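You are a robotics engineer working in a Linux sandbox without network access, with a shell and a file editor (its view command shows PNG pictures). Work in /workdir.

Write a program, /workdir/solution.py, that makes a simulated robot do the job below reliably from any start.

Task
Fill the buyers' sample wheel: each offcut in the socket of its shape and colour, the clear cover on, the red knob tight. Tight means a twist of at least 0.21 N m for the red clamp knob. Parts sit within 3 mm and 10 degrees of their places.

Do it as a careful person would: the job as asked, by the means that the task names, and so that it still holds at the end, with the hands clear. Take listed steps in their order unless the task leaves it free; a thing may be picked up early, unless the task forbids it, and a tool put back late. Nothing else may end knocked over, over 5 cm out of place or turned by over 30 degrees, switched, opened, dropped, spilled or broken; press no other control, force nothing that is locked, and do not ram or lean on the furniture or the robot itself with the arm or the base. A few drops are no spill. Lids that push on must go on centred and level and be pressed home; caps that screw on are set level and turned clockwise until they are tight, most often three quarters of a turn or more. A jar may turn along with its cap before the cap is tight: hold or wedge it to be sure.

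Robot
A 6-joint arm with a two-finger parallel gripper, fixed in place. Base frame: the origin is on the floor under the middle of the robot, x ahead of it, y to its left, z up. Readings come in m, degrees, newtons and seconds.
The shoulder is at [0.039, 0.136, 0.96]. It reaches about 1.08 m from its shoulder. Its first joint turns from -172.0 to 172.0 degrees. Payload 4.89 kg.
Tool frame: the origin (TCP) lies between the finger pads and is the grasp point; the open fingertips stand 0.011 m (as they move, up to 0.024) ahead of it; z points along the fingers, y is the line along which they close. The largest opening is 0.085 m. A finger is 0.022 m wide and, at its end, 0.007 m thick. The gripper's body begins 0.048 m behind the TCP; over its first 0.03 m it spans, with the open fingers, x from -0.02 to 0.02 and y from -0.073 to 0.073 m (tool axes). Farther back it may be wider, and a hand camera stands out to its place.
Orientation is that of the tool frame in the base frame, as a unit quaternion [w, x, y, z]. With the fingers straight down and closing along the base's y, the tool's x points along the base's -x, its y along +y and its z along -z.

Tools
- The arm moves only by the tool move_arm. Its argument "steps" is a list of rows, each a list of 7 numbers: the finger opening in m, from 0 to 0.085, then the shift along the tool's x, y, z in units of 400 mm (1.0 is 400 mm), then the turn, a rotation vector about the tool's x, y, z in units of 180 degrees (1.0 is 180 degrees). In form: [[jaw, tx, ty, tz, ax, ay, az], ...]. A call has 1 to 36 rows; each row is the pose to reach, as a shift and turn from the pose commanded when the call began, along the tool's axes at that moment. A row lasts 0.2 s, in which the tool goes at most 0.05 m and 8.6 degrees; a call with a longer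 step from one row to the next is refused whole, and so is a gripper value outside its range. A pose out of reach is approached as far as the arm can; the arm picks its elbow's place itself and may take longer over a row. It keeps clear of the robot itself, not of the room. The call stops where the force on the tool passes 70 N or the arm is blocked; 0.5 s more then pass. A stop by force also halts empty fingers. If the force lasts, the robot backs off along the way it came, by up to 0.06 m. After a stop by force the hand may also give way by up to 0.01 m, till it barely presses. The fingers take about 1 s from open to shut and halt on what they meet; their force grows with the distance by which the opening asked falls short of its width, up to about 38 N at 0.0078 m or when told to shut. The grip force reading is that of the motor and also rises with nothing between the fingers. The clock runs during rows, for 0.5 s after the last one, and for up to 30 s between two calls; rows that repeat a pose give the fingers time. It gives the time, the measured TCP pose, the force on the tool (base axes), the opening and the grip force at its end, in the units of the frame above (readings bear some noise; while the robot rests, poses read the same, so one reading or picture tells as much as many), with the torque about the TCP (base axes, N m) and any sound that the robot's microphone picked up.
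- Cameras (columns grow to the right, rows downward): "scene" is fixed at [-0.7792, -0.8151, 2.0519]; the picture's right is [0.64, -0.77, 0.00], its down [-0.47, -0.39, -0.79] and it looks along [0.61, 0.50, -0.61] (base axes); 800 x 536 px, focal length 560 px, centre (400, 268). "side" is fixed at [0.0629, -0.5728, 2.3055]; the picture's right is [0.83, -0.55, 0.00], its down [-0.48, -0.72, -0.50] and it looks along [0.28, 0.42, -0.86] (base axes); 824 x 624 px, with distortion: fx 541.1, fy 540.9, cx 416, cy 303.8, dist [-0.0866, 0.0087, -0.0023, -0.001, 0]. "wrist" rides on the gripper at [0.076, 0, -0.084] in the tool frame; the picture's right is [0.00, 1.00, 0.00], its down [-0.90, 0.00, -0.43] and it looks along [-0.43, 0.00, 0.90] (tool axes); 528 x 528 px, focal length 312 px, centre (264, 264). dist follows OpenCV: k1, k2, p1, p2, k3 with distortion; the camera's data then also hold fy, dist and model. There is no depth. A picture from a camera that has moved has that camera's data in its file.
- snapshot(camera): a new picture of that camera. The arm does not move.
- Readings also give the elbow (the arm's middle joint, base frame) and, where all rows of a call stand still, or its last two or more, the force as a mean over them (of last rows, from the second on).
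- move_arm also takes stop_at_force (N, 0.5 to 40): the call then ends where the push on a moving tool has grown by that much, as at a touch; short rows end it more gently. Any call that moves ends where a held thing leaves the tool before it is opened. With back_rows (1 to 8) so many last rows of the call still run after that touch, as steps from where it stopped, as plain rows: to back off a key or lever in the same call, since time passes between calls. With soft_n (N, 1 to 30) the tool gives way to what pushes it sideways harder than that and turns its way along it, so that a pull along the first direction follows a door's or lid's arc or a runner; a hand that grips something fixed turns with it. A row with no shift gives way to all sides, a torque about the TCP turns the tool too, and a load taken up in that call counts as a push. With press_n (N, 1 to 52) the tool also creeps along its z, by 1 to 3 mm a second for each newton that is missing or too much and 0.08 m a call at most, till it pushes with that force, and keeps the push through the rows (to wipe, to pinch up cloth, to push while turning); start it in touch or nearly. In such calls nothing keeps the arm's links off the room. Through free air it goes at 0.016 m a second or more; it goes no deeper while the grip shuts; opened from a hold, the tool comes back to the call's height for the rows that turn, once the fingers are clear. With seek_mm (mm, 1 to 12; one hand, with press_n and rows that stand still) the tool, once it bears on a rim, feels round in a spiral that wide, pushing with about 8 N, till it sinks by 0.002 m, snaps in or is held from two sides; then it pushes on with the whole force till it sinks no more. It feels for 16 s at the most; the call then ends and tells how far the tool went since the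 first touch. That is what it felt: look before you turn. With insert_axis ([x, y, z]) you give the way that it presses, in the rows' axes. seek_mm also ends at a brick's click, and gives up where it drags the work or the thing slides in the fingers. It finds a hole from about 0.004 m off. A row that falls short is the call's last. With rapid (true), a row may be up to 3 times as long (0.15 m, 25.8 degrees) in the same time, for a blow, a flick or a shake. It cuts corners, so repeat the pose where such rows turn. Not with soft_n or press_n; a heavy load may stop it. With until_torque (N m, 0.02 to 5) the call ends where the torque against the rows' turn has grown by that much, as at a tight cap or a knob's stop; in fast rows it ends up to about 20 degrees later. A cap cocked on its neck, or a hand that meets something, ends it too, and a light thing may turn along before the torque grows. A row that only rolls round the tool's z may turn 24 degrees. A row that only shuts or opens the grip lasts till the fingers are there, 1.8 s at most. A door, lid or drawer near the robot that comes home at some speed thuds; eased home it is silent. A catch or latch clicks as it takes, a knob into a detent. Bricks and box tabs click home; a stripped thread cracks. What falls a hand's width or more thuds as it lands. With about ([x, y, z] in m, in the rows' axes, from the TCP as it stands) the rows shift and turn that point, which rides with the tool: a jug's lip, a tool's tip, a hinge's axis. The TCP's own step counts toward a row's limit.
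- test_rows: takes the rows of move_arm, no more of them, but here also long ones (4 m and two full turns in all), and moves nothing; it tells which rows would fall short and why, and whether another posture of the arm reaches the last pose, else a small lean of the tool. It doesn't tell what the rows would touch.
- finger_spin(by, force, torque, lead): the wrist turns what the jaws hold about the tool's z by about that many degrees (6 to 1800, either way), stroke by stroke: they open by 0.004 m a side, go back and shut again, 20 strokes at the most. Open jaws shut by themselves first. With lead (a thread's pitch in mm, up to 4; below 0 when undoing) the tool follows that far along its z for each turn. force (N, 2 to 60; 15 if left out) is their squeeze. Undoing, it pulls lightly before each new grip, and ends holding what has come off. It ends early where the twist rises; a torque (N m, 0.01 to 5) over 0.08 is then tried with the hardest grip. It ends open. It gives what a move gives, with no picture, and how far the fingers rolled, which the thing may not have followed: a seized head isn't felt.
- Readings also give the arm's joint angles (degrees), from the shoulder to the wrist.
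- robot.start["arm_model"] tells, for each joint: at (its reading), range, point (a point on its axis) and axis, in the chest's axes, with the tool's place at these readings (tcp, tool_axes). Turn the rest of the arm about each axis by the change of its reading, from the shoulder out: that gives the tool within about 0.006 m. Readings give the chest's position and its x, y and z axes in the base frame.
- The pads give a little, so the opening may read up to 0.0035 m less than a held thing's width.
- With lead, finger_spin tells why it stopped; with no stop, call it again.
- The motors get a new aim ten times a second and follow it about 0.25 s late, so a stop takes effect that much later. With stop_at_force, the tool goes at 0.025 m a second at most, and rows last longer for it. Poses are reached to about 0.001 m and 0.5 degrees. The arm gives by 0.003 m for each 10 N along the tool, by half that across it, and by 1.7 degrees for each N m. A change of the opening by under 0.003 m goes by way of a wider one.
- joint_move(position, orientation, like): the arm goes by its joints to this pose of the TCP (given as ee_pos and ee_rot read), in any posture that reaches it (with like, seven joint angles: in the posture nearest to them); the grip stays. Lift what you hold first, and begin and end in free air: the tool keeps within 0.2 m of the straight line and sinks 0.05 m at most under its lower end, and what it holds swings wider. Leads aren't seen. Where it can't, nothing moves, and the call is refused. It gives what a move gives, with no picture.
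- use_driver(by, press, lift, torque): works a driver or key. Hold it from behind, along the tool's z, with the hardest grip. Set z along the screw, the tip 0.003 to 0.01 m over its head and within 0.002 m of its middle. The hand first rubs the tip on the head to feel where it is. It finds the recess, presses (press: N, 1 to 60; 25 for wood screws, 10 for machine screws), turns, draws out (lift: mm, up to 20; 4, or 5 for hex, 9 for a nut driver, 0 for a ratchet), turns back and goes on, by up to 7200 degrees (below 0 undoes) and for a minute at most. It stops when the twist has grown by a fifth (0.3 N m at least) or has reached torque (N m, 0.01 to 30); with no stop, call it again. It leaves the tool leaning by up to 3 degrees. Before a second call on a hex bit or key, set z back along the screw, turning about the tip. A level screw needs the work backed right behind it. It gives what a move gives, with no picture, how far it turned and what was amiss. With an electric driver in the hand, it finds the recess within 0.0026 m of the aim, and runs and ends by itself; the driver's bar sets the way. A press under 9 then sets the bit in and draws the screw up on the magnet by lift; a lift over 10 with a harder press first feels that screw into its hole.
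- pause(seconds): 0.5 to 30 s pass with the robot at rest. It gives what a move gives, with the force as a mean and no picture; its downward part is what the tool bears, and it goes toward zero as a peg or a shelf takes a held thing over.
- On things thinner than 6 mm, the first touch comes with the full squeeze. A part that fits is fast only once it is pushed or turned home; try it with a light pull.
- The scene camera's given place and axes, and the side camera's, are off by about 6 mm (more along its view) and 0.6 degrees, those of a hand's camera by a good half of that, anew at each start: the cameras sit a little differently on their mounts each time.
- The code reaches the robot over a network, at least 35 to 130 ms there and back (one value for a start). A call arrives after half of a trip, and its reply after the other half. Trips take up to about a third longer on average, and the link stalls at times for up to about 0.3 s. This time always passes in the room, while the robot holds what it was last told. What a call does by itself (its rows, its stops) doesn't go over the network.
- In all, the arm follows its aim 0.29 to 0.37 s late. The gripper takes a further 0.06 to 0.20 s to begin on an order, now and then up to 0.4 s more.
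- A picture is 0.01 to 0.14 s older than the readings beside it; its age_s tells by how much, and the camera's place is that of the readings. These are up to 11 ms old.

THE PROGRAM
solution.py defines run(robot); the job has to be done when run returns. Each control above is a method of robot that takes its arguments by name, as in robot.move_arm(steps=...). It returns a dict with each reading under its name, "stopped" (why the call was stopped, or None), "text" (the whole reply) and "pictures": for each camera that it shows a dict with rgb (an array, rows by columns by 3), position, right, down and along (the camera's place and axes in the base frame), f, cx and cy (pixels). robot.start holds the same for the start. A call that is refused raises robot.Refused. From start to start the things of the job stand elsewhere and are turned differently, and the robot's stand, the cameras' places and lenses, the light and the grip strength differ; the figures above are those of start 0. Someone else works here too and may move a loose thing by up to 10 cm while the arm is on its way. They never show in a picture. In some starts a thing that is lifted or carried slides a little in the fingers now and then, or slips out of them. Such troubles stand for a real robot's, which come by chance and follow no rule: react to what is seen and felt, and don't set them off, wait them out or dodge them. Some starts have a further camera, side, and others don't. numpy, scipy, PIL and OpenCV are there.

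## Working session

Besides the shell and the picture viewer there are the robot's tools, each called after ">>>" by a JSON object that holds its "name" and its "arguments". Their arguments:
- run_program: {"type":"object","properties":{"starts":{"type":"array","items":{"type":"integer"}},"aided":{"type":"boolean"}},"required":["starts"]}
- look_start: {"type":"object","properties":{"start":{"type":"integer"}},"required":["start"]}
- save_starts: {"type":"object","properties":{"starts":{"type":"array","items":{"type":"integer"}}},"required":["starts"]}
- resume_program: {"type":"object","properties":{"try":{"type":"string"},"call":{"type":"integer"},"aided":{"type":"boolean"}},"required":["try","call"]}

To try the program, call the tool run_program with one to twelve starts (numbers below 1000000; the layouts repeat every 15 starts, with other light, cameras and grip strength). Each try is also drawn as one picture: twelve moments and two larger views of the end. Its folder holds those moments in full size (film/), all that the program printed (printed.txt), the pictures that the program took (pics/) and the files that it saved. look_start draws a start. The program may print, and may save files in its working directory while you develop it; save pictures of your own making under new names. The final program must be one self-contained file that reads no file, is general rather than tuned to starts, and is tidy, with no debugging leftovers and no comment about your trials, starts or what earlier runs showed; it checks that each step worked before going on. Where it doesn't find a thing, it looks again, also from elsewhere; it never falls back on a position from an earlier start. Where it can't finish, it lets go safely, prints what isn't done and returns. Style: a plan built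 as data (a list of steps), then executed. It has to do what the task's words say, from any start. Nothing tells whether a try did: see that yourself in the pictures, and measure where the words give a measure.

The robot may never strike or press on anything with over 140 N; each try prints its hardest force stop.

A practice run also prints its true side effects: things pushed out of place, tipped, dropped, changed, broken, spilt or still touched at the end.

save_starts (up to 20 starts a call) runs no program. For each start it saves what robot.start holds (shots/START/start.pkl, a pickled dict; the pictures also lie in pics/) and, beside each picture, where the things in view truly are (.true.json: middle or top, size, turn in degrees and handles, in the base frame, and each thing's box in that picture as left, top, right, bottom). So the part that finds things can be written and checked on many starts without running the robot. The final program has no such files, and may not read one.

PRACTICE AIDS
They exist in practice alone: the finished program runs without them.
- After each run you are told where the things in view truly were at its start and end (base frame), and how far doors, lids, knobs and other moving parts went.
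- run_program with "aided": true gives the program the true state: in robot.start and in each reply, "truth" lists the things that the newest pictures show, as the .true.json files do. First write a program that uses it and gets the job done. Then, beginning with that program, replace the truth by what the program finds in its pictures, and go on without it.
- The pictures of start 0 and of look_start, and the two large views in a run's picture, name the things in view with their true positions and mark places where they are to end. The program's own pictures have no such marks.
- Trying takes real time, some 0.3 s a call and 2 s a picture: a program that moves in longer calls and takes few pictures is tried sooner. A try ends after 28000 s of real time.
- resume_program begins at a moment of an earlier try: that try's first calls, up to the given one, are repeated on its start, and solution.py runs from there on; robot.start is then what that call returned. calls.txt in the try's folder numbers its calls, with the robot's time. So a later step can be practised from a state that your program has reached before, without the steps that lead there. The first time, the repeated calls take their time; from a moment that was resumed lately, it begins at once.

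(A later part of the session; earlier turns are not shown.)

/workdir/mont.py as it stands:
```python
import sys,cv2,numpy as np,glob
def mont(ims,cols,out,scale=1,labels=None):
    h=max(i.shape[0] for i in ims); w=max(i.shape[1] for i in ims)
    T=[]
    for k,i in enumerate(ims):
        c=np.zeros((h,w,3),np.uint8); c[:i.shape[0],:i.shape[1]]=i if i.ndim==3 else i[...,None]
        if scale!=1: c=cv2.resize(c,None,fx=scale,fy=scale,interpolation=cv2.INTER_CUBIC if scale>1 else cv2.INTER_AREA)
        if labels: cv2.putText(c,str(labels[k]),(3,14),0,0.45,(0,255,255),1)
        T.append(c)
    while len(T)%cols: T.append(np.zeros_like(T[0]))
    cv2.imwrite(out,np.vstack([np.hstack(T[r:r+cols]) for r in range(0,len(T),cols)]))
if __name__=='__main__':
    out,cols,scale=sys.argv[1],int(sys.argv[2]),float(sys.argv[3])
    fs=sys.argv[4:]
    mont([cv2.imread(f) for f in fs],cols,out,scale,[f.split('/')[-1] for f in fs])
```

```bash
cd /workdir; cat dev/parts/40_view.py dev/parts/50_find.py
```

```text
# ---------------------------------------------------------------------------- pictures

def block(xs, ys, zs):
    return np.array([[x, y, z] for x in xs for y in ys for z in zs])


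def sample(image, pixels):
    """The image at pixel positions of any shape (..., 2), interpolated."""
    flat = pixels.reshape(-1, 2).astype(np.float32)
    count = len(flat)
    grid = np.resize(flat, (count // 1024 + 1, 1024, 2))
    values = cv2.remap(image, grid, None, cv2.INTER_LINEAR, borderMode=cv2.BORDER_CONSTANT)
    return values.reshape(-1, *image.shape[2:])[:count].reshape(pixels.shape[:-1] + image.shape[2:])


def doubled_directions(image, faint):
    """The direction of the edge at each pixel, as a vector at twice its angle; short where it is faint."""
    dx, dy = (cv2.Sobel(image, -1, *order, scale=0.125) for order in ((1, 0), (0, 1)))
    xx, yy, xy = (np.einsum("ijk,ijk->ij", a, b) for a, b in ((dx, dx), (dy, dy), (dx, dy)))
    return np.dstack([yy - xx, -2 * xy]) / (xx + yy + faint)[..., None]


class View:
    """A wrist picture, with what is needed to project into it."""

    def __init__(self, picture, reported, arm):
        self.reported, self.arm = reported, arm
        self.tool, self.opening = arm.tool, arm.opening
        self.focal = picture["f"]
        self.centre = np.array([picture["cx"], picture["cy"]]) - 0.5
        self.rgb = cv2.GaussianBlur(picture["rgb"].astype(np.float32), (0, 0), 0.7)
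        logs = np.log(self.rgb + 12)
        self.tint = np.dstack([logs[..., 0] - logs[..., 1], logs[..., 2] - logs[..., 1], logs.mean(-1)])
        self.balance_on_bench()
        self.contrast = self.tint * np.float32([2.5, 2.5, 1])
        self.mask_gripper()
        self.fields = {}

    @property
    def camera(self):
        return self.reported @ self.arm.mount

    def pixels(self, in_camera):
        return in_camera[..., :2] / np.maximum(in_camera[..., 2:], 0.01) * self.focal + self.centre

    def project(self, points):
        return self.pixels(apply(inverse(self.camera), points))

    def balance_on_bench(self):
        """Take the colour cast and the strength of the light out of the tints."""
        tints = self.tint[::4, ::4].reshape(-1, 3)
        self.arm.bench_tints.append(np.median(tints[tints[:, 0] <= np.percentile(tints[:, 0], 20)], 0))
        bench = np.median(self.arm.bench_tints, 0)
        green = norm(tints[:, :2] - bench[:2]) < 0.05
        if green.mean() > 0.05:
            bench[2] = np.median(tints[green, 2])
        self.tint -= bench - BENCH_TINT

    def mask_gripper(self):
        tip, pad = fingertips_ahead(self.opening), self.opening / 2 + 0.001
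        blocks = [block([-0.02, 0.02], [-0.04, 0.04], [-0.049, -0.075])]
        for side in (-1, 1):
            blocks.append(np.vstack([block([-0.012, 0.012], side * (pad + np.array([0, 0.008])), [tip + 0.001]),
                                     block([-0.012, 0.012], side * (pad + np.array([0, 0.016])), [tip - 0.038])]))
            blocks.append(np.vstack([block([-0.02, 0.02], side * (pad + np.array([-0.003, 0.045])), [tip - 0.04]),
                                     block([-0.02, 0.02], side * np.array([0.005, 0.075]), [-0.075])]))
        self.free = np.zeros(self.rgb.shape[:2], np.float32)
        self.free[2:-2, 2:-2] = 1
        for corners in blocks:
            hull = cv2.convexHull(self.project(apply(self.tool, corners)).astype(np.int32))
            cv2.fillConvexPoly(self.free, hull, 0)

    def shows(self, pixels):
        return sample(self.free, pixels) > 0.99

    def edge_field(self, blur):
        """Each pixel's edge direction as a vector at twice its angle, and whether the pixel is free."""
        if blur not in self.fields:
            directions = doubled_directions(cv2.GaussianBlur(self.contrast, (0, 0), blur), 0.0005 / (1 + blur) ** 2)
            self.fields[blur] = np.dstack([directions * self.free[..., None], self.free])
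        return self.fields[blur]

    def likeness(self, part):
        """How well each pixel's colour suits a part, in shade or with a glint, and whether it is free."""
        if part not in self.fields:
            gaps = []
            for gloss in (0, 0.3, 0.6, 0.9):
                off = self.tint - np.float32(part.tint) * np.float32([1 - gloss, 1 - gloss, 1])
                off[..., 2] = np.maximum(np.abs(off[..., 2] + 0.2 - 0.7 * gloss) - 0.3, 0)
                gaps.append(norm(off * np.float32([5, 5, 2])) + 0.6 * gloss)
            self.fields[part] = np.dstack([np.exp(-0.5 * np.min(gaps, 0) ** 2) * self.free, self.free])
        return self.fields[part]


def along_edges(starts, ends, spacing):
    """Points spread over straight edges, their directions, and the edge that each lies on."""
    counts = np.maximum(1, np.round(norm(ends - starts) / spacing)).astype(int)
    edge = np.repeat(np.arange(len(counts)), counts)
    share = (np.concatenate([np.arange(count) for count in counts]) + 0.5) / counts[edge]
    return starts[edge] + share[:, None] * (ends - starts)[edge], unit(ends - starts)[edge], edge


def edge_pixels(view, to_camera, points, directions):
    """Where edge points fall in the picture, and the normals that point to their right."""
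    pixels = view.pixels(apply(to_camera, points))
    tangent = unit(view.pixels(apply(to_camera, points + 0.001 * directions)) - pixels)
    return pixels, np.stack([-tangent[:, 1], tangent[:, 0]], -1)


def nearest_edges(view, pixels, normals, reach, bright_inside):
    """For each point, the offset along its normal to the best edge within reach, and its strength."""
    offsets = np.arange(-reach - 1, reach + 1.01, 0.5)
    spots = pixels[:, None] + offsets[:, None] * normals[:, None]
    tangents = normals[:, None, ::-1] * [1, -1]
    image = view.rgb / 100 if bright_inside else view.contrast
    profile = sum(sample(image, spots + k * tangents) for k in (-1, 0, 1)) / 3
    steps = profile[:, :-2] - profile[:, 2:]
    slope = steps.mean(-1) if bright_inside else norm(steps)
    offsets = offsets[1:-1]
    peaks = (slope[:, 1:-1] >= slope[:, :-2]) & (slope[:, 1:-1] > slope[:, 2:])
    merit = peaks * np.sqrt(np.maximum(slope[:, 1:-1], 0)) * np.exp(-0.5 * (offsets[1:-1] / reach) ** 2)
    best, rows = merit.argmax(1) + 1, np.arange(len(pixels))
    before, peak, after = slope[rows, best - 1], slope[rows, best], slope[rows, best + 1]
    fine = np.clip(0.5 * (before - after) / np.minimum(before - 2 * peak + after, -1e-6), -0.5, 0.5)
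    return offsets[best] + 0.5 * fine, peak * (merit.max(1) > 0)


def fit_edges(views, edges, to_camera, spread, reaches, bright_inside=False):
    """Find the parameters that lay a model's edges on those in the pictures.

    edges(eye) gives the model's points and directions as seen from a place in its frame;
    to_camera(view, parameters) its pose in a camera. The parameters start at zero and are
    expected within their spread. Also returns the share of the edge points that found an edge.
    """
    spread = np.asarray(spread, float)
    scaled, support = np.zeros(len(spread)), 0.0
    for reach in reaches:
        slopes, misses, strengths = [], [], []
        for view in views:
            pose = to_camera(view, scaled * spread)
            points, directions = edges(inverse(pose)[:3, 3])
            pixels, normals = edge_pixels(view, pose, points, directions)
            seen = view.shows(pixels)
            if seen.sum() < 8:
                continue
            points, pixels, normals = points[seen], pixels[seen], normals[seen]
            miss, strength = nearest_edges(view, pixels, normals, reach, bright_inside)
            nudged = [view.pixels(apply(to_camera(view, (scaled + 0.01 * axis) * spread), points))
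                      for axis in np.eye(len(spread))]
            slopes.append(((np.array(nudged) - pixels) * normals).sum(-1).T / 0.01)
            misses.append(miss)
            strengths.append(strength)
        if not slopes:
            break
        slopes, misses, strengths = map(np.concatenate, (slopes, misses, strengths))
        trust = np.clip(strengths / (0.25 if bright_inside else 0.1), 0, 1) ** 2
        step = np.zeros(len(spread))
        for scale in (reach / 2, reach / 3, reach / 4, reach / 4):
            weights = trust / (1 + ((misses - slopes @ step) / scale) ** 2) ** 2
            normal = slopes.T @ (slopes * weights[:, None]) + np.eye(len(spread))
            step = np.linalg.solve(normal, slopes.T @ (weights * misses) - scaled)
        scaled = scaled + step
        support = np.mean((np.abs(misses - slopes @ step) < 0.9) & (trust > 0.2))
    return scaled * spread, support


def nudge(parameters):
    """A small pose change from three shifts and three turns."""
    return shift(*parameters[:3]) @ turn(*parameters[3:6])


@cache
def wireframe(part):
    """A part's face planes; points on its edges, their directions, and the two faces that meet there."""
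    foot, top = (at_height(part.outline, z) for z in (part.sunk or part.boss + part.bevel, part.height - part.bevel))
    normals = np.cross(unit(np.roll(foot, -1, 0) - foot), [0, 0, 1])
    planes = np.vstack([np.c_[normals, -(normals * foot).sum(1)], [0, 0, -1, part.boss], [0, 0, 1, -part.height]])
    sides, bore, below, above = np.arange(len(foot)), circle(part.bore, 12), -2, -1
    rings = [(top, sides, above)]
    if not (part.flange or part.sunk):
        rings.append((foot, sides, below))
    if part.bore:
        rings.append((at_height(bore, part.height), above, above))
    if part.boss:
        rings += [(at_height(outline, 0), below, below) for outline in (bore, 0.8 * part.outline)]
    edges = [(foot, top, sides, np.roll(sides, 1))] + [(ring, np.roll(ring, -1, 0), *faces) for ring, *faces in rings]
    points, directions, edge = along_edges(*(np.vstack([e[k] for e in edges]) for k in (0, 1)), 0.003)
    left, right = (np.concatenate([np.broadcast_to(e[k], len(e[0])) for e in edges])[edge] for k in (2, 3))
    crease = ((planes[left, :3] * planes[right, :3]).sum(1) < 0.7) | (left == right)
    return planes, points, directions, left, right, crease


def visible_edges(part, eyes, thin=1):
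    """Which of a part's edge points can be seen from places in its frame."""
    planes, _, _, left, right, crease = wireframe(part)
    facing = eyes @ planes[:, :3].T + planes[:, 3] > 0
    left, right = facing[..., left[::thin]], facing[..., right[::thin]]
    return (left != right) | (left & crease[::thin])


def part_edges(part, eye):
    seen = visible_edges(part, eye)
    return wireframe(part)[1][seen], wireframe(part)[2][seen]


def fit_standing(views, part, pose, reaches, spread=(0.004, 0.004, 0.0003)):
    """The pose of a part that rests on a level surface, and the share of its edges that was found."""
    def moved(p):
        return shift(*pose[:3, 3] + p[:3]) @ turn(z=p[3]) @ pose_of([0, 0, 0], pose[:3, :3])
    found, support = fit_edges(views, lambda eye: part_edges(part, eye),
                               lambda view, p: inverse(view.camera) @ moved(p),
                               [*spread, 10 if part.symmetry else 0.01], reaches)
    return moved(found), support


def fit_fallen(views, part, pose, reaches):
    """The pose of a part that may lie in any way, and the share of its edges that was found."""
    def moved(p):
        return pose @ shift(z=part.height / 2) @ nudge(p) @ shift(z=-part.height / 2)
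    found, support = fit_edges(views, lambda eye: part_edges(part, eye),
                               lambda view, p: inverse(view.camera) @ moved(p),
                               [0.002, 0.002, 0.002, 5, 5, 8 if part.symmetry else 0.01], reaches)
    return moved(found), support


def fit_held(view, part, in_hand):
    """A held part's pose in the tool frame, and the share of its edges that was found."""
    def moved(p):
        return shift(*p[:3]) @ PAD @ turn(y=p[3]) @ inverse(PAD) @ in_hand @ turn(z=p[4])
    found, support = fit_edges([view], lambda eye: part_edges(part, eye),
                               lambda view, p: inverse(view.camera) @ view.tool @ moved(p),
                               [0.0005, 0.0002, 0.0003, 0.3, 1.5 if part.symmetry else 0.01], (3, 2, 1.5))
    return moved(found), support


def label_edges(_eye=None):
    corners = at_height(rectangle(*LABEL_SIZE), WHEEL_TOP)
    labels = [apply(turn(z=part.socket) @ shift(LABEL_CIRCLE) @ turn(z=90), corners) for part in OFFCUTS]
    ends = [np.roll(label, -1, 0) for label in labels]
    return along_edges(np.vstack(labels), np.vstack(ends), 0.005)[:2]


def fit_wheel(views, wheel, reaches=(4, 2, 1.5)):
    """The wheel's pose from its labels, and the share of their edges that was found."""
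    def moved(p):
        return wheel @ shift(p[0], p[1]) @ turn(z=p[2])
    found, support = fit_edges(views, label_edges, lambda view, p: inverse(view.camera) @ moved(p),
                               [0.005, 0.005, 3], reaches, bright_inside=True)
    return moved(found), support


def fit_mount(views, wheel, mount):
    """The camera's mounting error and the wheel's pose, from views with the hand turned."""
    def moved(p):
        return wheel @ shift(p[6], p[7]) @ turn(z=p[8])
    found, support = fit_edges(views, label_edges,
                               lambda view, p: inverse(view.reported @ mount @ nudge(p)) @ moved(p),
                               [0.004, 0.004, 0.008, 0.5, 0.5, 0.5, 0.005, 0.005, 3], (10, 8, 5, 3, 2, 1.5),
                               bright_inside=True)
    return mount @ nudge(found), moved(found), support


# ---------------------------------------------------------------------------- searching the bench

WORK_AREA = np.array([[0.22, -1.0], [1.22, 0.4]])


class Patch:
    """A grid on the bench onto which views are laid and in which templates are sought."""

    def __init__(self, corners, cell):
        self.cell = cell
        self.xy = np.stack(np.meshgrid(*(np.arange(*span, cell) for span in corners.T), indexing="ij"), -1)

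    def laid(self, view, image, height):
        """The image on this grid at a height, and where the view shows the grid."""
        pixels = view.project(np.dstack([self.xy, np.broadcast_to(height, self.xy.shape[:2])]))
        return sample(image, pixels), view.shows(pixels).astype(np.float32)

    def tints(self, views, height):
        """A mosaic in which each cell comes mostly from the steepest view of it."""
        total, weights = 0, 1e-6
        for view in views:
            tint, shown = self.laid(view, view.tint, height)
            weight = shown / (1 + (norm(self.xy - view.camera[:2, 3]) / 0.15) ** 2) ** 2
            total, weights = total + tint * weight[..., None], weights + weight
        return np.float32(total / weights[..., None])

    def edge_directions(self, views, height):
        """The mean over the views of each cell's edge direction, as a vector at twice its angle."""
        total, count = 0, 0.25
        for view in views:
            contrast, shown = self.laid(view, view.contrast, height)
            shown = cv2.erode(shown, np.ones((3, 3)))
            total, count = total + doubled_directions(contrast, 0.0005) * shown[..., None], count + shown
        return total / count[..., None]

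    def relief(self, prisms):
        """How high prisms, each given as (pose, outline, height), stand over the bench."""
        heights = np.zeros(self.xy.shape[:2], np.float32)
        for pose, outline, height in prisms:
            corners = apply(pose, np.vstack([at_height(outline, 0), at_height(outline, height)]))
            cells = np.int32(np.round((corners[:, :2] - self.xy[0, 0]) / self.cell))[:, ::-1]
            heights = np.maximum(heights, cv2.fillConvexPoly(0 * heights, cv2.convexHull(cells.copy()),
                                                             corners[:, 2].max() - BENCH))
        return heights

    def search(self, layers, template, yaws, count, spacing):
        """The best places of a template as (score, x, y, yaw); template(yaw) gives points and weights."""
        layers = cv2.split(layers)
        best, best_yaw = np.full(layers[0].shape, -np.inf, np.float32), np.zeros(layers[0].shape)
        for yaw in yaws:
            points, weights = template(yaw)
            cells = np.round(points[:, :2] / self.cell).astype(int)
            half = np.abs(cells).max()
            kernels = np.zeros((2 * half + 1, 2 * half + 1, len(layers)), np.float32)
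            np.add.at(kernels, tuple(cells.T + half), weights.reshape(len(points), -1))
            score = sum(cv2.filter2D(layer, -1, kernels[..., k], borderType=cv2.BORDER_CONSTANT)
                        for k, layer in enumerate(layers))
            best_yaw[score > best] = yaw
            best = np.maximum(best, score)
        found = []
        for _ in range(count):
            at = np.unravel_index(best.argmax(), best.shape)
            found.append((best[at], *self.xy[at], best_yaw[at]))
            cv2.circle(best, (int(at[1]), int(at[0])), round(spacing / self.cell), -np.inf, -1)
        return found


def round_outline(outline, z, spacing):
    """Points along a closed outline, and its direction at each."""
    corners = at_height(outline, z)
    return along_edges(corners, np.roll(corners, -1, 0), spacing)[:2]


def turning(points, weights):
    return lambda yaw: (apply(turn(z=yaw), points), weights)


def opposed(inside, outside):
    """A template that scores 1 where a layer is 1 at all points inside and 0 at all points outside."""
    weights = np.r_[np.full(len(inside), 1 / len(inside)), np.full(len(outside), -1 / len(outside))]
    return turning(np.vstack([inside, outside]), weights)


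def paleness(tints):
    return np.clip((tints[..., 2] - 0.1) / 0.2, 0, 1) * np.clip((0.2 - norm(tints[..., :2])) / 0.08, 0, 1)


def wheel_template():
    dark = (0.02, 0, -0.3)
    marks = [(at_height(circle(0.035, 45), 0), dark)]
    for part in OFFCUTS:
        label = turn(z=part.socket) @ shift(LABEL_CIRCLE)
        marks += [(apply(label, block([-0.003, 0.003], np.linspace(-0.016, 0.016, 4), [0])), (0, 0, 0.4)),
                  (apply(turn(z=20) @ label, block([-0.006, 0, 0.006], [-0.002, 0.002], [0])), dark),
                  (apply(socket_frame(part), round_outline(part.outline * 1.2, 0, 0.005)[0]), part.tint)]
    weights = np.vstack([np.tile(tint, (len(points), 1)) for points, tint in marks])
    weights = (weights - weights.mean(0)) * [2, 2, 1]
    return turning(np.vstack([points for points, _ in marks]), weights / len(weights))


def find_furnishings(views):
    """Candidates for the wheel (best first), the trays, the leaflet, and places of bare bench."""
    def on_bench(found, least):
        return [shift(x, y, BENCH) @ turn(z=yaw) for score, x, y, yaw in found if score > least]

    patch = Patch(WORK_AREA, 0.004)
    tints = patch.tints(views, BENCH + WHEEL_TOP)
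    wheels = patch.search(np.clip(tints, -0.6, 0.6), wheel_template(), range(0, 360, 5), 3, 0.1)
    tray = opposed(*(round_outline(rectangle(*np.add(TRAY_SIZE, more)), 0, 0.005)[0] for more in (-0.022, 0.022)))
    trays = patch.search(paleness(tints), tray, range(-90, 90, 3), 2, 0.2)
    front, half = -LEAFLET_DEPTH / 2, LEAFLET_WIDTH / 2
    depths, ends = front + np.linspace(0.004, 0.012, 5), np.array([[-1], [1]]) * np.linspace(0.004, 0.02, 5)
    sides = np.array([[-half], [half]])
    leaflet = opposed(
        np.vstack([block([front + 0.003, front + 0.007], np.linspace(-half, half, 60), [0]),
                   block(depths, (sides - ends).ravel(), [0])]),
        np.vstack([block([front - 0.003, front - 0.007], np.linspace(-half, half, 60), [0]),
                   block(depths, (sides + ends).ravel(), [0])]))
    leaflets = patch.search(paleness(patch.tints(views, BENCH)), leaflet, np.arange(-30, 30, 1.5), 1, 0.2)
    bare = cv2.blur(np.float32(norm(tints[..., :2] - BENCH_TINT[:2]) < 0.12), (21, 21)) > 0.9
    spots = patch.xy[::5, ::5][bare[::5, ::5]]
    return on_bench(wheels, 0.1), on_bench(trays, 0.55), on_bench(leaflets, 0.6), spots


def floor_under(xy, trays):
    """The height of what carries a part at these places."""
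    height = np.full(xy.shape[:-1], BENCH)
    for tray in trays:
        inside = np.abs((xy - tray[:2, 3]) @ tray[:2, :2]) < np.divide(TRAY_SIZE, 2)
        height[inside.all(-1)] = BENCH + TRAY_FLOOR
    return height


def top_template(part):
    points, directions = round_outline(part.outline - 0.0003 * unit(part.outline), 0, 0.0015)

    def template(yaw):
        doubled = 2 * (np.arctan2(directions[:, 0], directions[:, 1]) - np.radians(yaw))
        return apply(turn(z=yaw), points), np.c_[np.cos(doubled), np.sin(doubled)] / len(points)
    return template


def tint_gap(views, part, pose):
    """How far the colour at a pose is from a part's; its sides are darker, its top may glint white."""
    top = at_height(np.vstack([part.outline * 0.5, part.outline * 0.65]), part.height)
    core = block([-0.002, 0.002], [-0.002, 0.002], np.linspace(0.15, 0.5, 4) * part.height)
    gloss = np.array([0, 0.3, 0.6, 0.9])
    gaps = []
    for points, shade in ((top, 0), (core, -0.35)):
        tints = [np.median(sample(view.tint, pixels)[seen], 0) for view in views
                 for pixels in [view.project(apply(pose, points))] for seen in [view.shows(pixels)]
                 if seen.mean() > 0.5]
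        if tints:
            matt = np.add(part.tint, [0, 0, shade])
            looks = matt + gloss[:, None] * ([0, 0, part.tint[2] + 0.6] - matt)
            gaps.append((norm((np.median(tints, 0) - looks) * [5, 5, 0.9]) + 0.4 * gloss).min())
    return 0.7 * min(gaps) + 0.3 * max(gaps) if gaps else np.inf


def sightings(views, parts, corners, trays, is_free):
    """Where within the corners the parts stand, as {part: (pose, merit)}; a merit near 1 is a clear match."""
    patch = Patch(corners, 0.00125)
    floor = floor_under(patch.xy, trays)
    free = is_free(patch.xy)[..., None]
    fields = {height: patch.edge_directions(views, floor + height) * free for height in {p.height for p in parts}}
    candidates, found = [], {}
    for part in parts:
        yaws = range(0, 360 // part.symmetry, 10) if part.symmetry else [0]
        for score, x, y, yaw in patch.search(fields[part.height], top_template(part), yaws, 10, 0.015):
            pose = shift(x, y, floor_under(np.array([x, y]), trays)) @ turn(z=yaw)
            merit = score - 0.3 * tint_gap(views, part, pose)
            if merit > 0.15:
                pose, support = fit_standing(views, part, pose, (3, 2, 1.5))
                candidates.append((merit + 0.4 * support, part, pose))
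    for merit, part, pose in sorted(candidates, key=lambda candidate: -candidate[0]):
        if part not in found and all(apart(pose, other) > 0.016 for other, _ in found.values()):
            found[part] = pose, merit
    return found
```

```bash
cd /workdir; cat dev/devrun.py dev/exp_inject.py dev/tr.sh dev/show.py; ls runs | tail -20; nproc
```

```text
# ======== dev wrapper
import pickle as _pk, time as _tm, traceback as _tb
_trace=open('trace.txt','w',buffering=1)
np.set_printoptions(precision=1,suppress=True,linewidth=220)
def _P(*a): print(*a,file=_trace)
def _fmt(P): return '%s rv%s'%(P[:3,3]*1e3,rotation_vector(P))
class _Log:
    def __init__(s,robot): s._r=robot; s.log=[('start',{},s.strip(robot.start))]; s.start=robot.start; s.Refused=robot.Refused; s.truth={}; s.npic=0
    def strip(s,r):
        r=dict(r); r['pictures']={c:{k:v for k,v in p.items() if k!='rgb'} for c,p in r.get('pictures',{}).items()}; return r
    def __getattr__(s,n):
        def f(**k):
            r=getattr(s._r,n)(**k); s.log.append((n,k,s.strip(r)))
            for t in r.get('truth',[]): s.truth[t['name']]=t
            if n!='snapshot':
                extra=[l for l in r['text'].split('\n') if l.split(':')[0] not in('time','ee_pos','ee_rot','ft_force','ft_torque','grip_width','finger_force','joint angles','elbow','chest position','chest axes',"joints allow a turn about the tool's z of")]
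                _P('  #%d'%(len(s.log)-1),n,len(k.get('steps',[])),{a:b for a,b in k.items() if a not in('steps','insert_axis')} or '','t',r['time'],r['ee_pos'],'F',r['ft_force'],'w',r['grip_width'],r['finger_force'],' / '.join(extra))
            else: _P('  #%d'%(len(s.log)-1),'snapshot')
            return r
        return f
def _wrap(owner,name,show):
    f=owner[name] if isinstance(owner,dict) else getattr(owner,name)
    def g(*a,**k):
        r=f(*a,**k); t=show(r,*a,**k)
        if t: _P(name,t)
        return r
    owner.__setitem__(name,g) if isinstance(owner,dict) else setattr(owner,name,g)
def _truth(part):
    t=[t for n,t in _robot.truth.items() if n.startswith(part.name)]
    return '' if not t else 'TRUE %s yaw %s tilt %s'%(t[0]['centre'],t[0]['yaw'],t[0]['tilt'])
def _mid(part,P): o=part.outline; return '%s yaw %.1f tilt %.1f'%(apply(P,[*(o.max(0)+o.min(0))/2,part.height/2])*1e3,heading(P[:3,0]),tilt(P))
_G=globals()
_wrap(_G,'sightings',lambda r,*a,**k:' '.join('%s %.2f %s'%(p.name[:8],m,(P[:2,3]*1e3).round()) for p,(P,m) in r.items() if m>0.45))
_wrap(_G,'find_held',lambda r,v,part,ih,*a,**k:'d %s m %.2f %s %s'%(_fmt(shift(*-ih[:3,3])@r@inverse(pose_of([0,0,0],ih[:3,:3]))),match([v],upper(part),(v.tool@r)[None],0.6)[0],_mid(part,v.tool@r),_truth(part)))
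_wrap(_G,'fit_wheel',lambda r,v,w,*a,**k:'sup %.2f d %s'%(r[1],_fmt(inverse(w)@r[0])))
_wrap(_G,'fit_mount',lambda r,*a,**k:'sup %.2f mount %s wheel %s'%(r[2],_fmt(r[0]),_fmt(r[1])))
_wrap(_G,'verify',lambda r,v,part,P:'%s m %.2f d %s %s %s'%(part.name[:8],r[1],(r[0]-P)[:3,3]*1e3,_mid(part,r[0]),_truth(part)))
_wrap(_G,'find_fallen',lambda r,v,part,*a:'%s m %.2f %s %s'%(part.name[:8],r[1],_mid(part,r[0]),_truth(part)))
_wrap(_G,'plan_move',lambda r,part,*a,**k:part.name+(' cost %.0f exact %d w %.1f o %.1f lean %.0f'%(r[0].cost,r[0].exact,r[0].width*1e3,r[0].opening*1e3,180-tilt(r[0].tool(r[1]))) if r else ' NONE'))
_mo=merit_of
def merit_of(v,part,fit):
    r=_mo(v,part,fit); _G['_last']=r; return r
_wrap(Job,'is_at',lambda r,j,v,part,place:'%s %s m %.2f d %s %s'%(part.name[:8],r,_last[1],(inverse(j.bench.wheel@place)@_last[0])[:3,3]*1e3,_truth(part)))
_wrap(Job,'set_down',lambda r,j:'done')
_run=run
def run(robot):
    global _robot
    _robot=_Log(robot); t=_tm.process_time()
    def _print(*a): _P('PRINT',*a); __import__('builtins').print(*a)
    _G['print']=lambda *a,file=None: __import__('builtins').print(*a,file=file) if file else _print(*a)
    try: _run(_robot)
    except Exception: _tb.print_exc(); _tb.print_exc(file=_trace)
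    finally: _pk.dump(_robot.log,open('log.pkl','wb')); print('cpu %.0f calls %d'%(_tm.process_time()-t,len(_robot.log)))

_rng=None; _todo={}
_go=Job.go
def _go2(s,poses):
    global _rng
    if _rng is None:
        _rng=np.random.default_rng(int(_robot.start['pictures']['wrist']['f']*1000))
        for p in PARTS:
            if _rng.random()<_PROB.get(p.name.split()[0],_PROB['*']): _todo[p]=_rng.uniform(0.15,1.0)
    if s.held in _todo and len(poses)>4 and apart(poses[0],poses[-1])>0.04:
        m=max(1,int(np.ceil(len(poses)*min(1,_todo.pop(s.held)*1.1))))
        _go(s,poses[:m]); _P('INJECT',s.held.name)
        s.arm.jaw=OPEN*0.7; s.arm.follow([shift(*_rng.normal(0,0.006,2))@s.arm.tool]*2); s.arm.jaw=0.0; s.arm.follow([s.arm.tool]*4)
        s.check_hold()
    _go(s,poses)
Job.go=_go2
#!/bin/bash
# tr.sh RUN FROM_CALL TO_CALL : compact trace
awk -v a=$2 -v b=$3 '/^  #/{n=substr($1,2)+0} n>=a&&n<=b' /workdir/runs/$1/trace.txt | grep -v "snapshot\|^sightings\|^fit_wheel" | sed 's/; the commanded pose.*//; s/mean force: \[[^]]*\]//; s/the force on the tool changed by as much as was asked/TOUCH/; s/move_arm/mv/; s/{.stop_at_force.: \(.\)}/f\1/; s/  */ /g' | cut -c1-${4:-190}
import sys,glob,cv2,pickle
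sys.path.insert(0,'/workdir')
from mont import mont
def pic_files(run):
    L=pickle.load(open(run+'/log.pkl','rb')); calls=[i for i,e in enumerate(L) if e[0]=='snapshot']
    fs=sorted(glob.glob(run+'/pics/*wrist.png'),key=lambda f:int(f.split('/')[-1].split('_')[0]))
    return dict(zip(calls,fs[len(fs)-len(calls):])),L
if __name__=='__main__':
    F,L=pic_files('/workdir/runs/'+sys.argv[1]); ks=list(map(int,sys.argv[3:]))
    mont([cv2.imread(F[k]) for k in ks],min(len(ks),int(3.1/float(sys.argv[2]))),'/workdir/v/a.png',float(sys.argv[2]),ks)
011_start42
011_start43
011_start44
011_start45
012_start46
012_start47
013_start48
013_start49
013_start50
013_start51
013_start52
013_start53
013_start54
013_start59
014_start55
014_start56
014_start57
014_start58
014_start60
014_start61
2
```

```bash
cd /workdir; export OMP_NUM_THREADS=1 OPENBLAS_NUM_THREADS=1; dev/tr.sh 014_start56 360 500 170 | head -120; python dev/show.py 014_start56 0.75 375 377 406 410 444 448 487 491
```

```text
verify red clam m 1.26 d [ 0.2 -0.5 0. ] [ 573.2 -533.6 749.1] yaw -60.0 tilt 0.0 TRUE [0.573, -0.533, 0.749] yaw -68.0 tilt 0
verify red clam m 1.27 d [-0. 0. 0.] [ 573.2 -533.6 749. ] yaw -60.0 tilt 0.0 TRUE [0.573, -0.533, 0.749] yaw -68.0 tilt 0
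 #361 mv 1 t 546.3 [0.5726, -0.5334, 0.8051] F [-0.3, 0.2, 0.4] w 0.0432 0.0 
 #362 mv 8 f4 t 548.7 [0.5724, -0.5351, 0.7675] F [-0.3, 0.0, -0.1] w 0.0432 0.0 
verify red clam m 1.01 d [ 0.4 -0.4 0. ] [ 573.6 -534.1 749. ] yaw -60.0 tilt 0.0 TRUE [0.573, -0.533, 0.749] yaw -68.0 tilt 0
 #364 mv 1 t 549.9 [0.573, -0.5346, 0.7664] F [0.1, 0.9, -0.1] w 0.0432 0.1 
 #365 mv 1 t 551.3 [0.5731, -0.5346, 0.7667] F [0.4, -0.2, 0.8] w 0.0315 23.9 
 #367 mv 4 t 553.0 [0.5731, -0.532, 0.8329] F [-0.2, -0.4, -0.1] w 0.0315 23.8 
 #368 mv 13 t 556.4 [0.82, -0.3707, 0.9156] F [0.2, -0.5, -1.1] w 0.0315 23.9 
INJECT red clamp knob
 #369 mv 2 t 557.6 [0.819, -0.3728, 0.9156] F [-0.3, -0.2, -0.3] w 0.0597 0.1 
 #370 mv 4 t 559.9 [0.819, -0.3728, 0.9156] F [-1.4, 0.1, 0.4] w 0.0 19.6 
 #371 mv 3 t 561.3 [0.819, -0.3728, 0.9156] F [-0.2, -0.4, -0.9] w 0.0 19.4 
 #372 mv 1 t 562.2 [0.8191, -0.3727, 0.9209] F [-0.2, 0.1, 0.3] w 0.0 20.1 
PRINT the red knob on the stud: the red clamp knob left the fingers
 #373 mv 1 t 563.2 [0.8191, -0.3726, 0.9207] F [-0.2, 0.6, -0.2] w 0.0 19.5 
 #374 mv 22 t 568.4 [0.7953, -0.3576, 0.937] F [-0.1, -0.1, -0.1] w 0.0849 0.0 
 #376 mv 12 t 571.7 [0.8216, -0.3644, 0.9383] F [-0.5, 0.0, -0.2] w 0.0849 0.1 
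 #378 mv 13 t 575.3 [0.8094, -0.3678, 0.9371] F [-0.6, 0.1, -0.6] w 0.0849 0.0 
 #380 mv 13 t 578.8 [0.8139, -0.3822, 0.9374] F [0.7, 0.1, 0.4] w 0.0849 0.0 
is_at red clam False m 0.21 d [ 0.1 0.2 -2.9] TRUE [0.833, -0.43, 0.812] yaw 16.0 tilt 91
verify red clam m 0.85 d [ 0.1 -0.2 -0. ] [ 834.5 -434.8 811.5] yaw 174.2 tilt 42.1 TRUE [0.833, -0.43, 0.812] yaw 16.0 tilt 91
find_fallen red clam m 0.85 [ 834.5 -434.8 811.5] yaw 174.2 tilt 42.1 TRUE [0.833, -0.43, 0.812] yaw 16.0 tilt 91
 #382 mv 36 t 592.4 [0.4747, -0.6103, 1.0344] F [0.6, 0.9, 0.6] w 0.0849 0.1 
 #383 mv 8 t 594.7 [0.3976, -0.6585, 1.0566] F [0.0, -0.3, 0.6] w 0.0849 0.0 
 #385 mv 6 t 596.9 [0.6129, -0.4927, 1.0598] F [0.1, 0.7, -0.6] w 0.0849 0.2 
 #387 mv 6 t 599.2 [0.7503, -0.2687, 1.0515] F [0.7, -0.1, -1.0] w 0.0849 0.0 
 #389 mv 7 t 601.7 [0.8001, 0.0036, 1.0601] F [0.1, 0.0, 1.2] w 0.0849 0.0 
 #391 mv 6 t 604.0 [0.7515, 0.2686, 1.0588] F [-0.3, -0.3, 0.2] w 0.0849 0.1 
 #393 mv 28 t 610.6 [0.5079, 0.2186, 1.0337] F [-0.6, -0.5, -0.1] w 0.0849 0.1 
 #395 mv 5 t 612.5 [0.5542, 0.0176, 1.0316] F [0.2, 0.0, 0.3] w 0.0849 0.0 
 #397 mv 5 t 614.6 [0.5248, -0.1804, 1.0367] F [-0.1, 0.3, -0.2] w 0.0849 0.1 
 #399 mv 4 t 616.5 [0.4288, -0.3294, 1.0373] F [-0.3, -0.1, -0.2] w 0.0849 0.0 
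 #401 mv 5 t 618.5 [0.2775, -0.4502, 1.0327] F [-0.9, 1.0, 0.0] w 0.0849 0.1 
verify red clam m 0.93 d [-0. -0.1 0. ] [ 835.1 -434.4 811.9] yaw -113.3 tilt 39.7 TRUE [0.833, -0.43, 0.812] yaw 16.0 tilt 91
find_fallen red clam m 0.93 [ 835.1 -434.4 811.9] yaw -113.3 tilt 39.7 TRUE [0.833, -0.43, 0.812] yaw 16.0 tilt 91
 #403 mv 19 t 639.3 [0.8152, -0.4179, 0.9341] F [0.4, 0.5, 0.4] w 0.0849 0.0 
 #405 mv 11 t 642.4 [0.8238, -0.4182, 0.9385] F [-0.8, 0.4, 0.0] w 0.0849 0.1 
 #407 mv 14 t 646.1 [0.8289, -0.4338, 0.9361] F [0.3, 0.7, -0.6] w 0.0849 0.0 
 #409 mv 14 t 649.8 [0.8116, -0.4363, 0.9363] F [0.2, 0.5, 0.1] w 0.0849 0.1 
verify red clam m 0.80 d [ 0.2 0.1 -0. ] [ 833.5 -433.6 806. ] yaw 15.9 tilt 10.4 TRUE [0.833, -0.43, 0.812] yaw 16.0 tilt 91
find_fallen red clam m 0.79 [ 833.5 -433.6 806. ] yaw 15.9 tilt 10.4 TRUE [0.833, -0.43, 0.812] yaw 16.0 tilt 91
 #411 mv 17 t 659.5 [0.3948, -0.4304, 1.043] F [0.0, -0.8, -0.9] w 0.0849 0.1 
 #413 mv 5 t 661.7 [0.53, -0.2829, 1.0451] F [-0.7, 0.6, 0.9] w 0.0849 0.1 
 #415 mv 5 t 663.7 [0.5959, -0.0957, 1.0436] F [0.5, -0.2, 0.4] w 0.0849 0.0 
 #417 mv 5 t 665.6 [0.599, 0.1039, 1.0434] F [-0.5, 0.5, -0.3] w 0.0849 0.0 
 #419 mv 27 t 672.1 [0.8389, 0.1399, 1.0299] F [-0.6, -0.2, 0.7] w 0.0849 0.0 
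 #421 mv 7 t 674.5 [0.836, -0.1513, 1.027] F [0.3, 0.5, -0.7] w 0.0849 0.0 
 #423 mv 7 t 676.8 [0.7322, -0.4124, 1.03] F [0.4, 0.3, 0.0] w 0.0849 0.2 
 #425 mv 7 t 679.3 [0.5386, -0.6319, 1.0287] F [-0.8, -1.5, -0.1] w 0.0849 0.0 
verify red clam m 0.92 d [ 0.1 -0.1 -0. ] [ 833.9 -435.4 810.3] yaw 46.9 tilt 34.1 TRUE [0.833, -0.43, 0.812] yaw 16.0 tilt 91
find_fallen red clam m 0.92 [ 833.9 -435.4 810.3] yaw 46.9 tilt 34.1 TRUE [0.833, -0.43, 0.812] yaw 16.0 tilt 91
 #427 mv 8 t 695.8 [0.8128, -0.4215, 0.9332] F [0.6, -0.8, -1.0] w 0.0849 0.0 
 #429 mv 11 t 698.9 [0.817, -0.4179, 0.9397] F [-1.0, -0.5, -0.3] w 0.0849 0.1 
 #431 mv 14 t 702.6 [0.8254, -0.4361, 0.9375] F [0.8, 0.1, -0.6] w 0.0849 0.1 
 #433 mv 14 t 706.3 [0.8078, -0.4359, 0.9353] F [0.2, 0.3, -0.1] w 0.0849 0.1 
verify red clam m 0.76 d [ 0.1 -0.1 0. ] [ 834.1 -432.7 808.4] yaw -4.9 tilt 14.1 TRUE [0.833, -0.43, 0.812] yaw 16.0 tilt 91
find_fallen red clam m 0.76 [ 834.1 -432.7 808.4] yaw -4.9 tilt 14.1 TRUE [0.833, -0.43, 0.812] yaw 16.0 tilt 91
plan_move red clamp knob NONE
plan_move red clamp knob cost 9 exact 0 w 31.8 o 42.8 lean 35
 #435 mv 20 t 716.9 [0.8178, -0.4098, 0.8994] F [0.0, -0.1, 0.2] w 0.0426 0.0 
verify red clam m 0.96 d [-1.4 3.2 -0. ] [ 833.1 -431.6 811.5] yaw 174.2 tilt 42.1 TRUE [0.833, -0.43, 0.812] yaw 16.0 tilt 91
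verify red clam m 0.96 d [-1.4 3.2 -0. ] [ 833.1 -431.6 811.5] yaw 174.2 tilt 42.1 TRUE [0.833, -0.43, 0.812] yaw 16.0 tilt 91
 #437 mv 1 t 718.1 [0.8288, -0.4279, 0.8679] F [-0.2, -0.1, 0.4] w 0.0426 0.0 
verify red clam m 0.98 d [-0.1 0.1 -0. ] [ 833. -431.5 811.5] yaw 174.2 tilt 42.1 TRUE [0.833, -0.43, 0.812] yaw 16.0 tilt 91
verify red clam m 0.98 d [-0.1 0.1 -0. ] [ 833. -431.5 811.5] yaw 174.2 tilt 42.1 TRUE [0.833, -0.43, 0.812] yaw 16.0 tilt 91
 #439 mv 1 t 719.3 [0.8281, -0.4222, 0.8653] F [0.3, -0.7, -1.4] w 0.0426 0.1 
 #440 mv 9 f4 t 721.9 [0.8277, -0.4217, 0.825] F [-0.2, 0.1, 0.9] w 0.0426 0.0 
verify red clam m 0.67 d [ 0.9 -1.6 0. ] [ 833.9 -433.1 811.5] yaw 174.2 tilt 42.1 TRUE [0.833, -0.43, 0.812] yaw 16.0 tilt 91
 #442 mv 1 t 723.0 [0.8287, -0.4246, 0.8255] F [0.2, 0.3, 0.2] w 0.0426 0.0 
 #443 mv 1 t 724.4 [0.8282, -0.4248, 0.8253] F [-0.1, 0.2, -0.9] w 0.0344 23.5 
 #445 mv 4 t 726.1 [0.8305, -0.4242, 0.8903] F [-0.3, 0.7, -0.6] w 0.0344 23.9 
find_held d [ 0.1 -0. 0. ] rv[ 0. 0. -0.] m 0.41 [ 835.6 -432.6 876.6] yaw 173.9 tilt 41.9 TRUE [0.835, -0.43, 0.878] yaw 17.0 tilt 91
 #447 mv 9 t 729.0 [0.6191, -0.3815, 0.8332] F [0.4, -0.2, 0.7] w 0.0344 24.0 
find_held d [ 0.1 -0. 0.1] rv[ 0. 0. -0.] m 0.52 [ 618.2 -380.1 815.8] yaw -180.0 tilt 0.4 TRUE [0.618, -0.379, 0.818] yaw 104.0 tilt 130
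 #449 mv 2 t 730.4 [0.6218, -0.3836, 0.7911] F [-0.8, -0.5, -1.5] w 0.0344 24.1 
 #450 mv 8 f3 t 732.3 [0.6209, -0.3812, 0.7718] F [-0.2, 0.6, 0.5] w 0.0344 23.7 stopped in row 6: TOUCH
 #451 mv 1 t 733.6 [0.621, -0.3812, 0.7718] F [0.7, 0.3, -0.2] w 0.0397 0.2 
 #452 mv 4 t 735.2 [0.6201, -0.3813, 0.8389] F [0.3, 0.1, 0.5] w 0.0397 0.0 
set_down done
plan_move red clamp knob cost 0 exact 1 w 32.0 o 43.0 lean 0
 #453 mv 2 t 736.4 [0.6206, -0.3802, 0.8452] F [0.7, 0.6, 0.3] w 0.0436 0.0 
verify red clam m 0.28 d [ 0.2 -0.2 -0. ] [ 620.2 -380.2 749. ] yaw -45.0 tilt 0.0 TRUE [0.625, -0.391, 0.749] yaw 107.0 tilt 180
verify red clam m 1.22 d [ 0.3 -0.2 -0. ] [ 624.3 -389.7 749. ] yaw -45.0 tilt 0.0 TRUE [0.625, -0.391, 0.749] yaw 107.0 tilt 180
plan_move red clamp knob cost 0 exact 1 w 32.0 o 43.0 lean 0
 #455 mv 1 t 737.6 [0.6231, -0.3891, 0.8462] F [-0.3, -0.2, 0.1] w 0.0436 0.1 
verify red clam m 1.21 d [ 0.2 0. -0. ] [ 624.5 -389.6 749. ] yaw -45.0 tilt 0.0 TRUE [0.625, -0.391, 0.749] yaw 107.0 tilt 180
verify red clam m 1.21 d [ 0.2 0. -0. ] [ 624.5 -389.6 749. ] yaw -45.0 tilt 0.0 TRUE [0.625, -0.391, 0.749] yaw 107.0 tilt 180
 #457 mv 1 t 738.8 [0.6244, -0.3893, 0.8095] F [1.5, -0.6, 0.8] w 0.0436 0.0 
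verify red clam m 1.12 d [-0.4 0.1 -0. ] [ 624.1 -389.6 749. ] yaw -45.0 tilt 0.0 TRUE [0.625, -0.391, 0.749] yaw 107.0 tilt 180
verify red clam m 1.11 d [ 0.2 -0.4 -0. ] [ 624.1 -389.6 749. ] yaw -45.0 tilt 0.0 TRUE [0.625, -0.391, 0.749] yaw 107.0 tilt 180
 #459 mv 1 t 740.1 [0.6242, -0.3896, 0.8054] F [0.2, -0.1, -0.5] w 0.0436 0.0 
 #460 mv 8 f4 t 742.5 [0.6258, -0.3882, 0.7662] F [1.2, -0.5, -0.1] w 0.0436 0.1 
verify red clam m 0.90 d [0.1 0.3 0. ] [ 624.2 -389.2 749. ] yaw -45.0 tilt 0.0 TRUE [0.625, -0.391, 0.749] yaw 107.0 tilt 180
 #462 mv 1 t 743.6 [0.6229, -0.3893, 0.765] F [0.2, -0.1, -0.9] w 0.0436 0.1 
 #463 mv 1 t 745.6 [0.6229, -0.3894, 0.7651] F [0.3, -0.1, -0.3] w 0.0319 23.7 
 #465 mv 4 t 747.3 [0.6235, -0.3918, 0.8322] F [-0.3, 0.2, 0.3] w 0.0319 23.9 
 #466 mv 9 t 750.0 [0.82, -0.3676, 0.916] F [-0.4, -0.4, 0.0] w 0.0319 23.6 
find_held d [0. 0. 0.] rv[-0. -0. 0.] m 0.52 [ 820.4 -367.9 899.7] yaw -38.9 tilt 0.1 TRUE [0.822, -0.369, 0.9] yaw 112.0 tilt 180
 #468 mv 10 f6 t 753.0 [0.8164, -0.3667, 0.8673] F [-0.1, -0.6, -0.6] w 0.0319 23.5 
find_held d [-0. 0. 0.] rv[-0. -0. 0.] m 0.49 [ 817. -367.1 850.9] yaw -39.4 tilt 0.1 TRUE [0.818, -0.368, 0.851] yaw 112.0 tilt 180
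 #470 mv 2 f6 t 754.3 [0.8176, -0.368, 0.8617] F [-0.6, -0.3, -1.0] w 0.0319 23.2 
find_held d [-0. 0. 0.] rv[-0. -0. 0.] m 0.45 [ 817.9 -368.3 845.4] yaw -38.9 tilt 0.1 TRUE [0.819, -0.37, 0.846] yaw 112.0 tilt 180
 #472 mv 1 f6 t 755.5 [0.8182, -0.3674, 0.8607] F [0.1, 0.3, -0.7] w 0.0319 24.2 
 #473 mv 3 f6 t 756.7 [0.8187, -0.3672, 0.8572] F [0.0, -0.4, 0.6] w 0.0319 23.9 stopped in row 3: TOUCH
find_held d [-0. 0. -0.] rv[-0. -0. 0.] m 0.50 [ 819.3 -367.5 840.7] yaw -38.9 tilt 0.1 TRUE [0.821, -0.369, 0.841] yaw 112.0 tilt 179
 #475 mv 5 {'press_n': 10, 'seek_mm': 4} t 761.5 [0.8165, -0.3657, 0.8428] F [0.4, -0.3, 0.9] w 0.0319 23.8 / the tool went since the first touch: [-0.0018, 0.0015, -0.01
find_held d [0. 0. 0.] rv[ 0. -0. -0.] m 0.54 [ 817.5 -366.3 826.7] yaw -38.9 tilt 0.7 TRUE [0.819, -0.367, 0.827] yaw 112.0 tilt 180
 #477 mv 1 t 763.3 [0.8165, -0.3656, 0.8428] F [0.2, -0.7, 0.1] w 0.0404 0.0 
 #478 mv 4 t 764.8 [0.8181, -0.3653, 0.9075] F [-0.5, 0.6, -0.7] w 0.0404 0.0 
is_at red clam False m 0.60 d [ 0.2 -0.4 0.6] TRUE [0.819, -0.367, 0.826] yaw 112.0 tilt 180
 #480 mv 22 t 770.2 [0.7925, -0.3516, 0.9366] F [0.6, 0.5, 0.0] w 0.0852 0.1 
 #482 mv 12 t 773.5 [0.8223, -0.3569, 0.9373] F [-0.1, -0.3, -0.6] w 0.0852 0.1 
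 #484 mv 13 t 777.0 [0.8071, -0.362, 0.9377] F [-1.0, -0.2, -0.1] w 0.0852 0.0 
 #486 mv 13 t 780.6 [0.8127, -0.3766, 0.9363] F [0.6, 0.5, 0.2] w 0.0852 0.1 
is_at red clam True m 0.77 d [ 0.4 -0.4 0.4] TRUE [0.819, -0.367, 0.826] yaw 112.0 tilt 180
 #488 mv 14 t 784.5 [0.818, -0.3679, 0.8781] F [0.1, -0.6, 0.4] w 0.0436 0.1 
 #490 mv 6 f4 t 786.6 [0.8187, -0.3683, 0.8535] F [-0.7, 0.9, 1.0] w 0.0436 0.0 
 #492 mv 1 t 787.8 [0.8172, -0.3683, 0.8524] F [0.8, -0.2, -0.9] w 0.0436 0.1 
 #493 finger_spin 0 {'by': 720, 'force': 20, 'torque': 0.3, 'lead': 1.25} t 790.8 [0.8175, -0.3679, 0.8594] F [0.8, 0.9, 0.4] w 0.0 19.3 / fingers rolled: 0.0 / strokes: 
```

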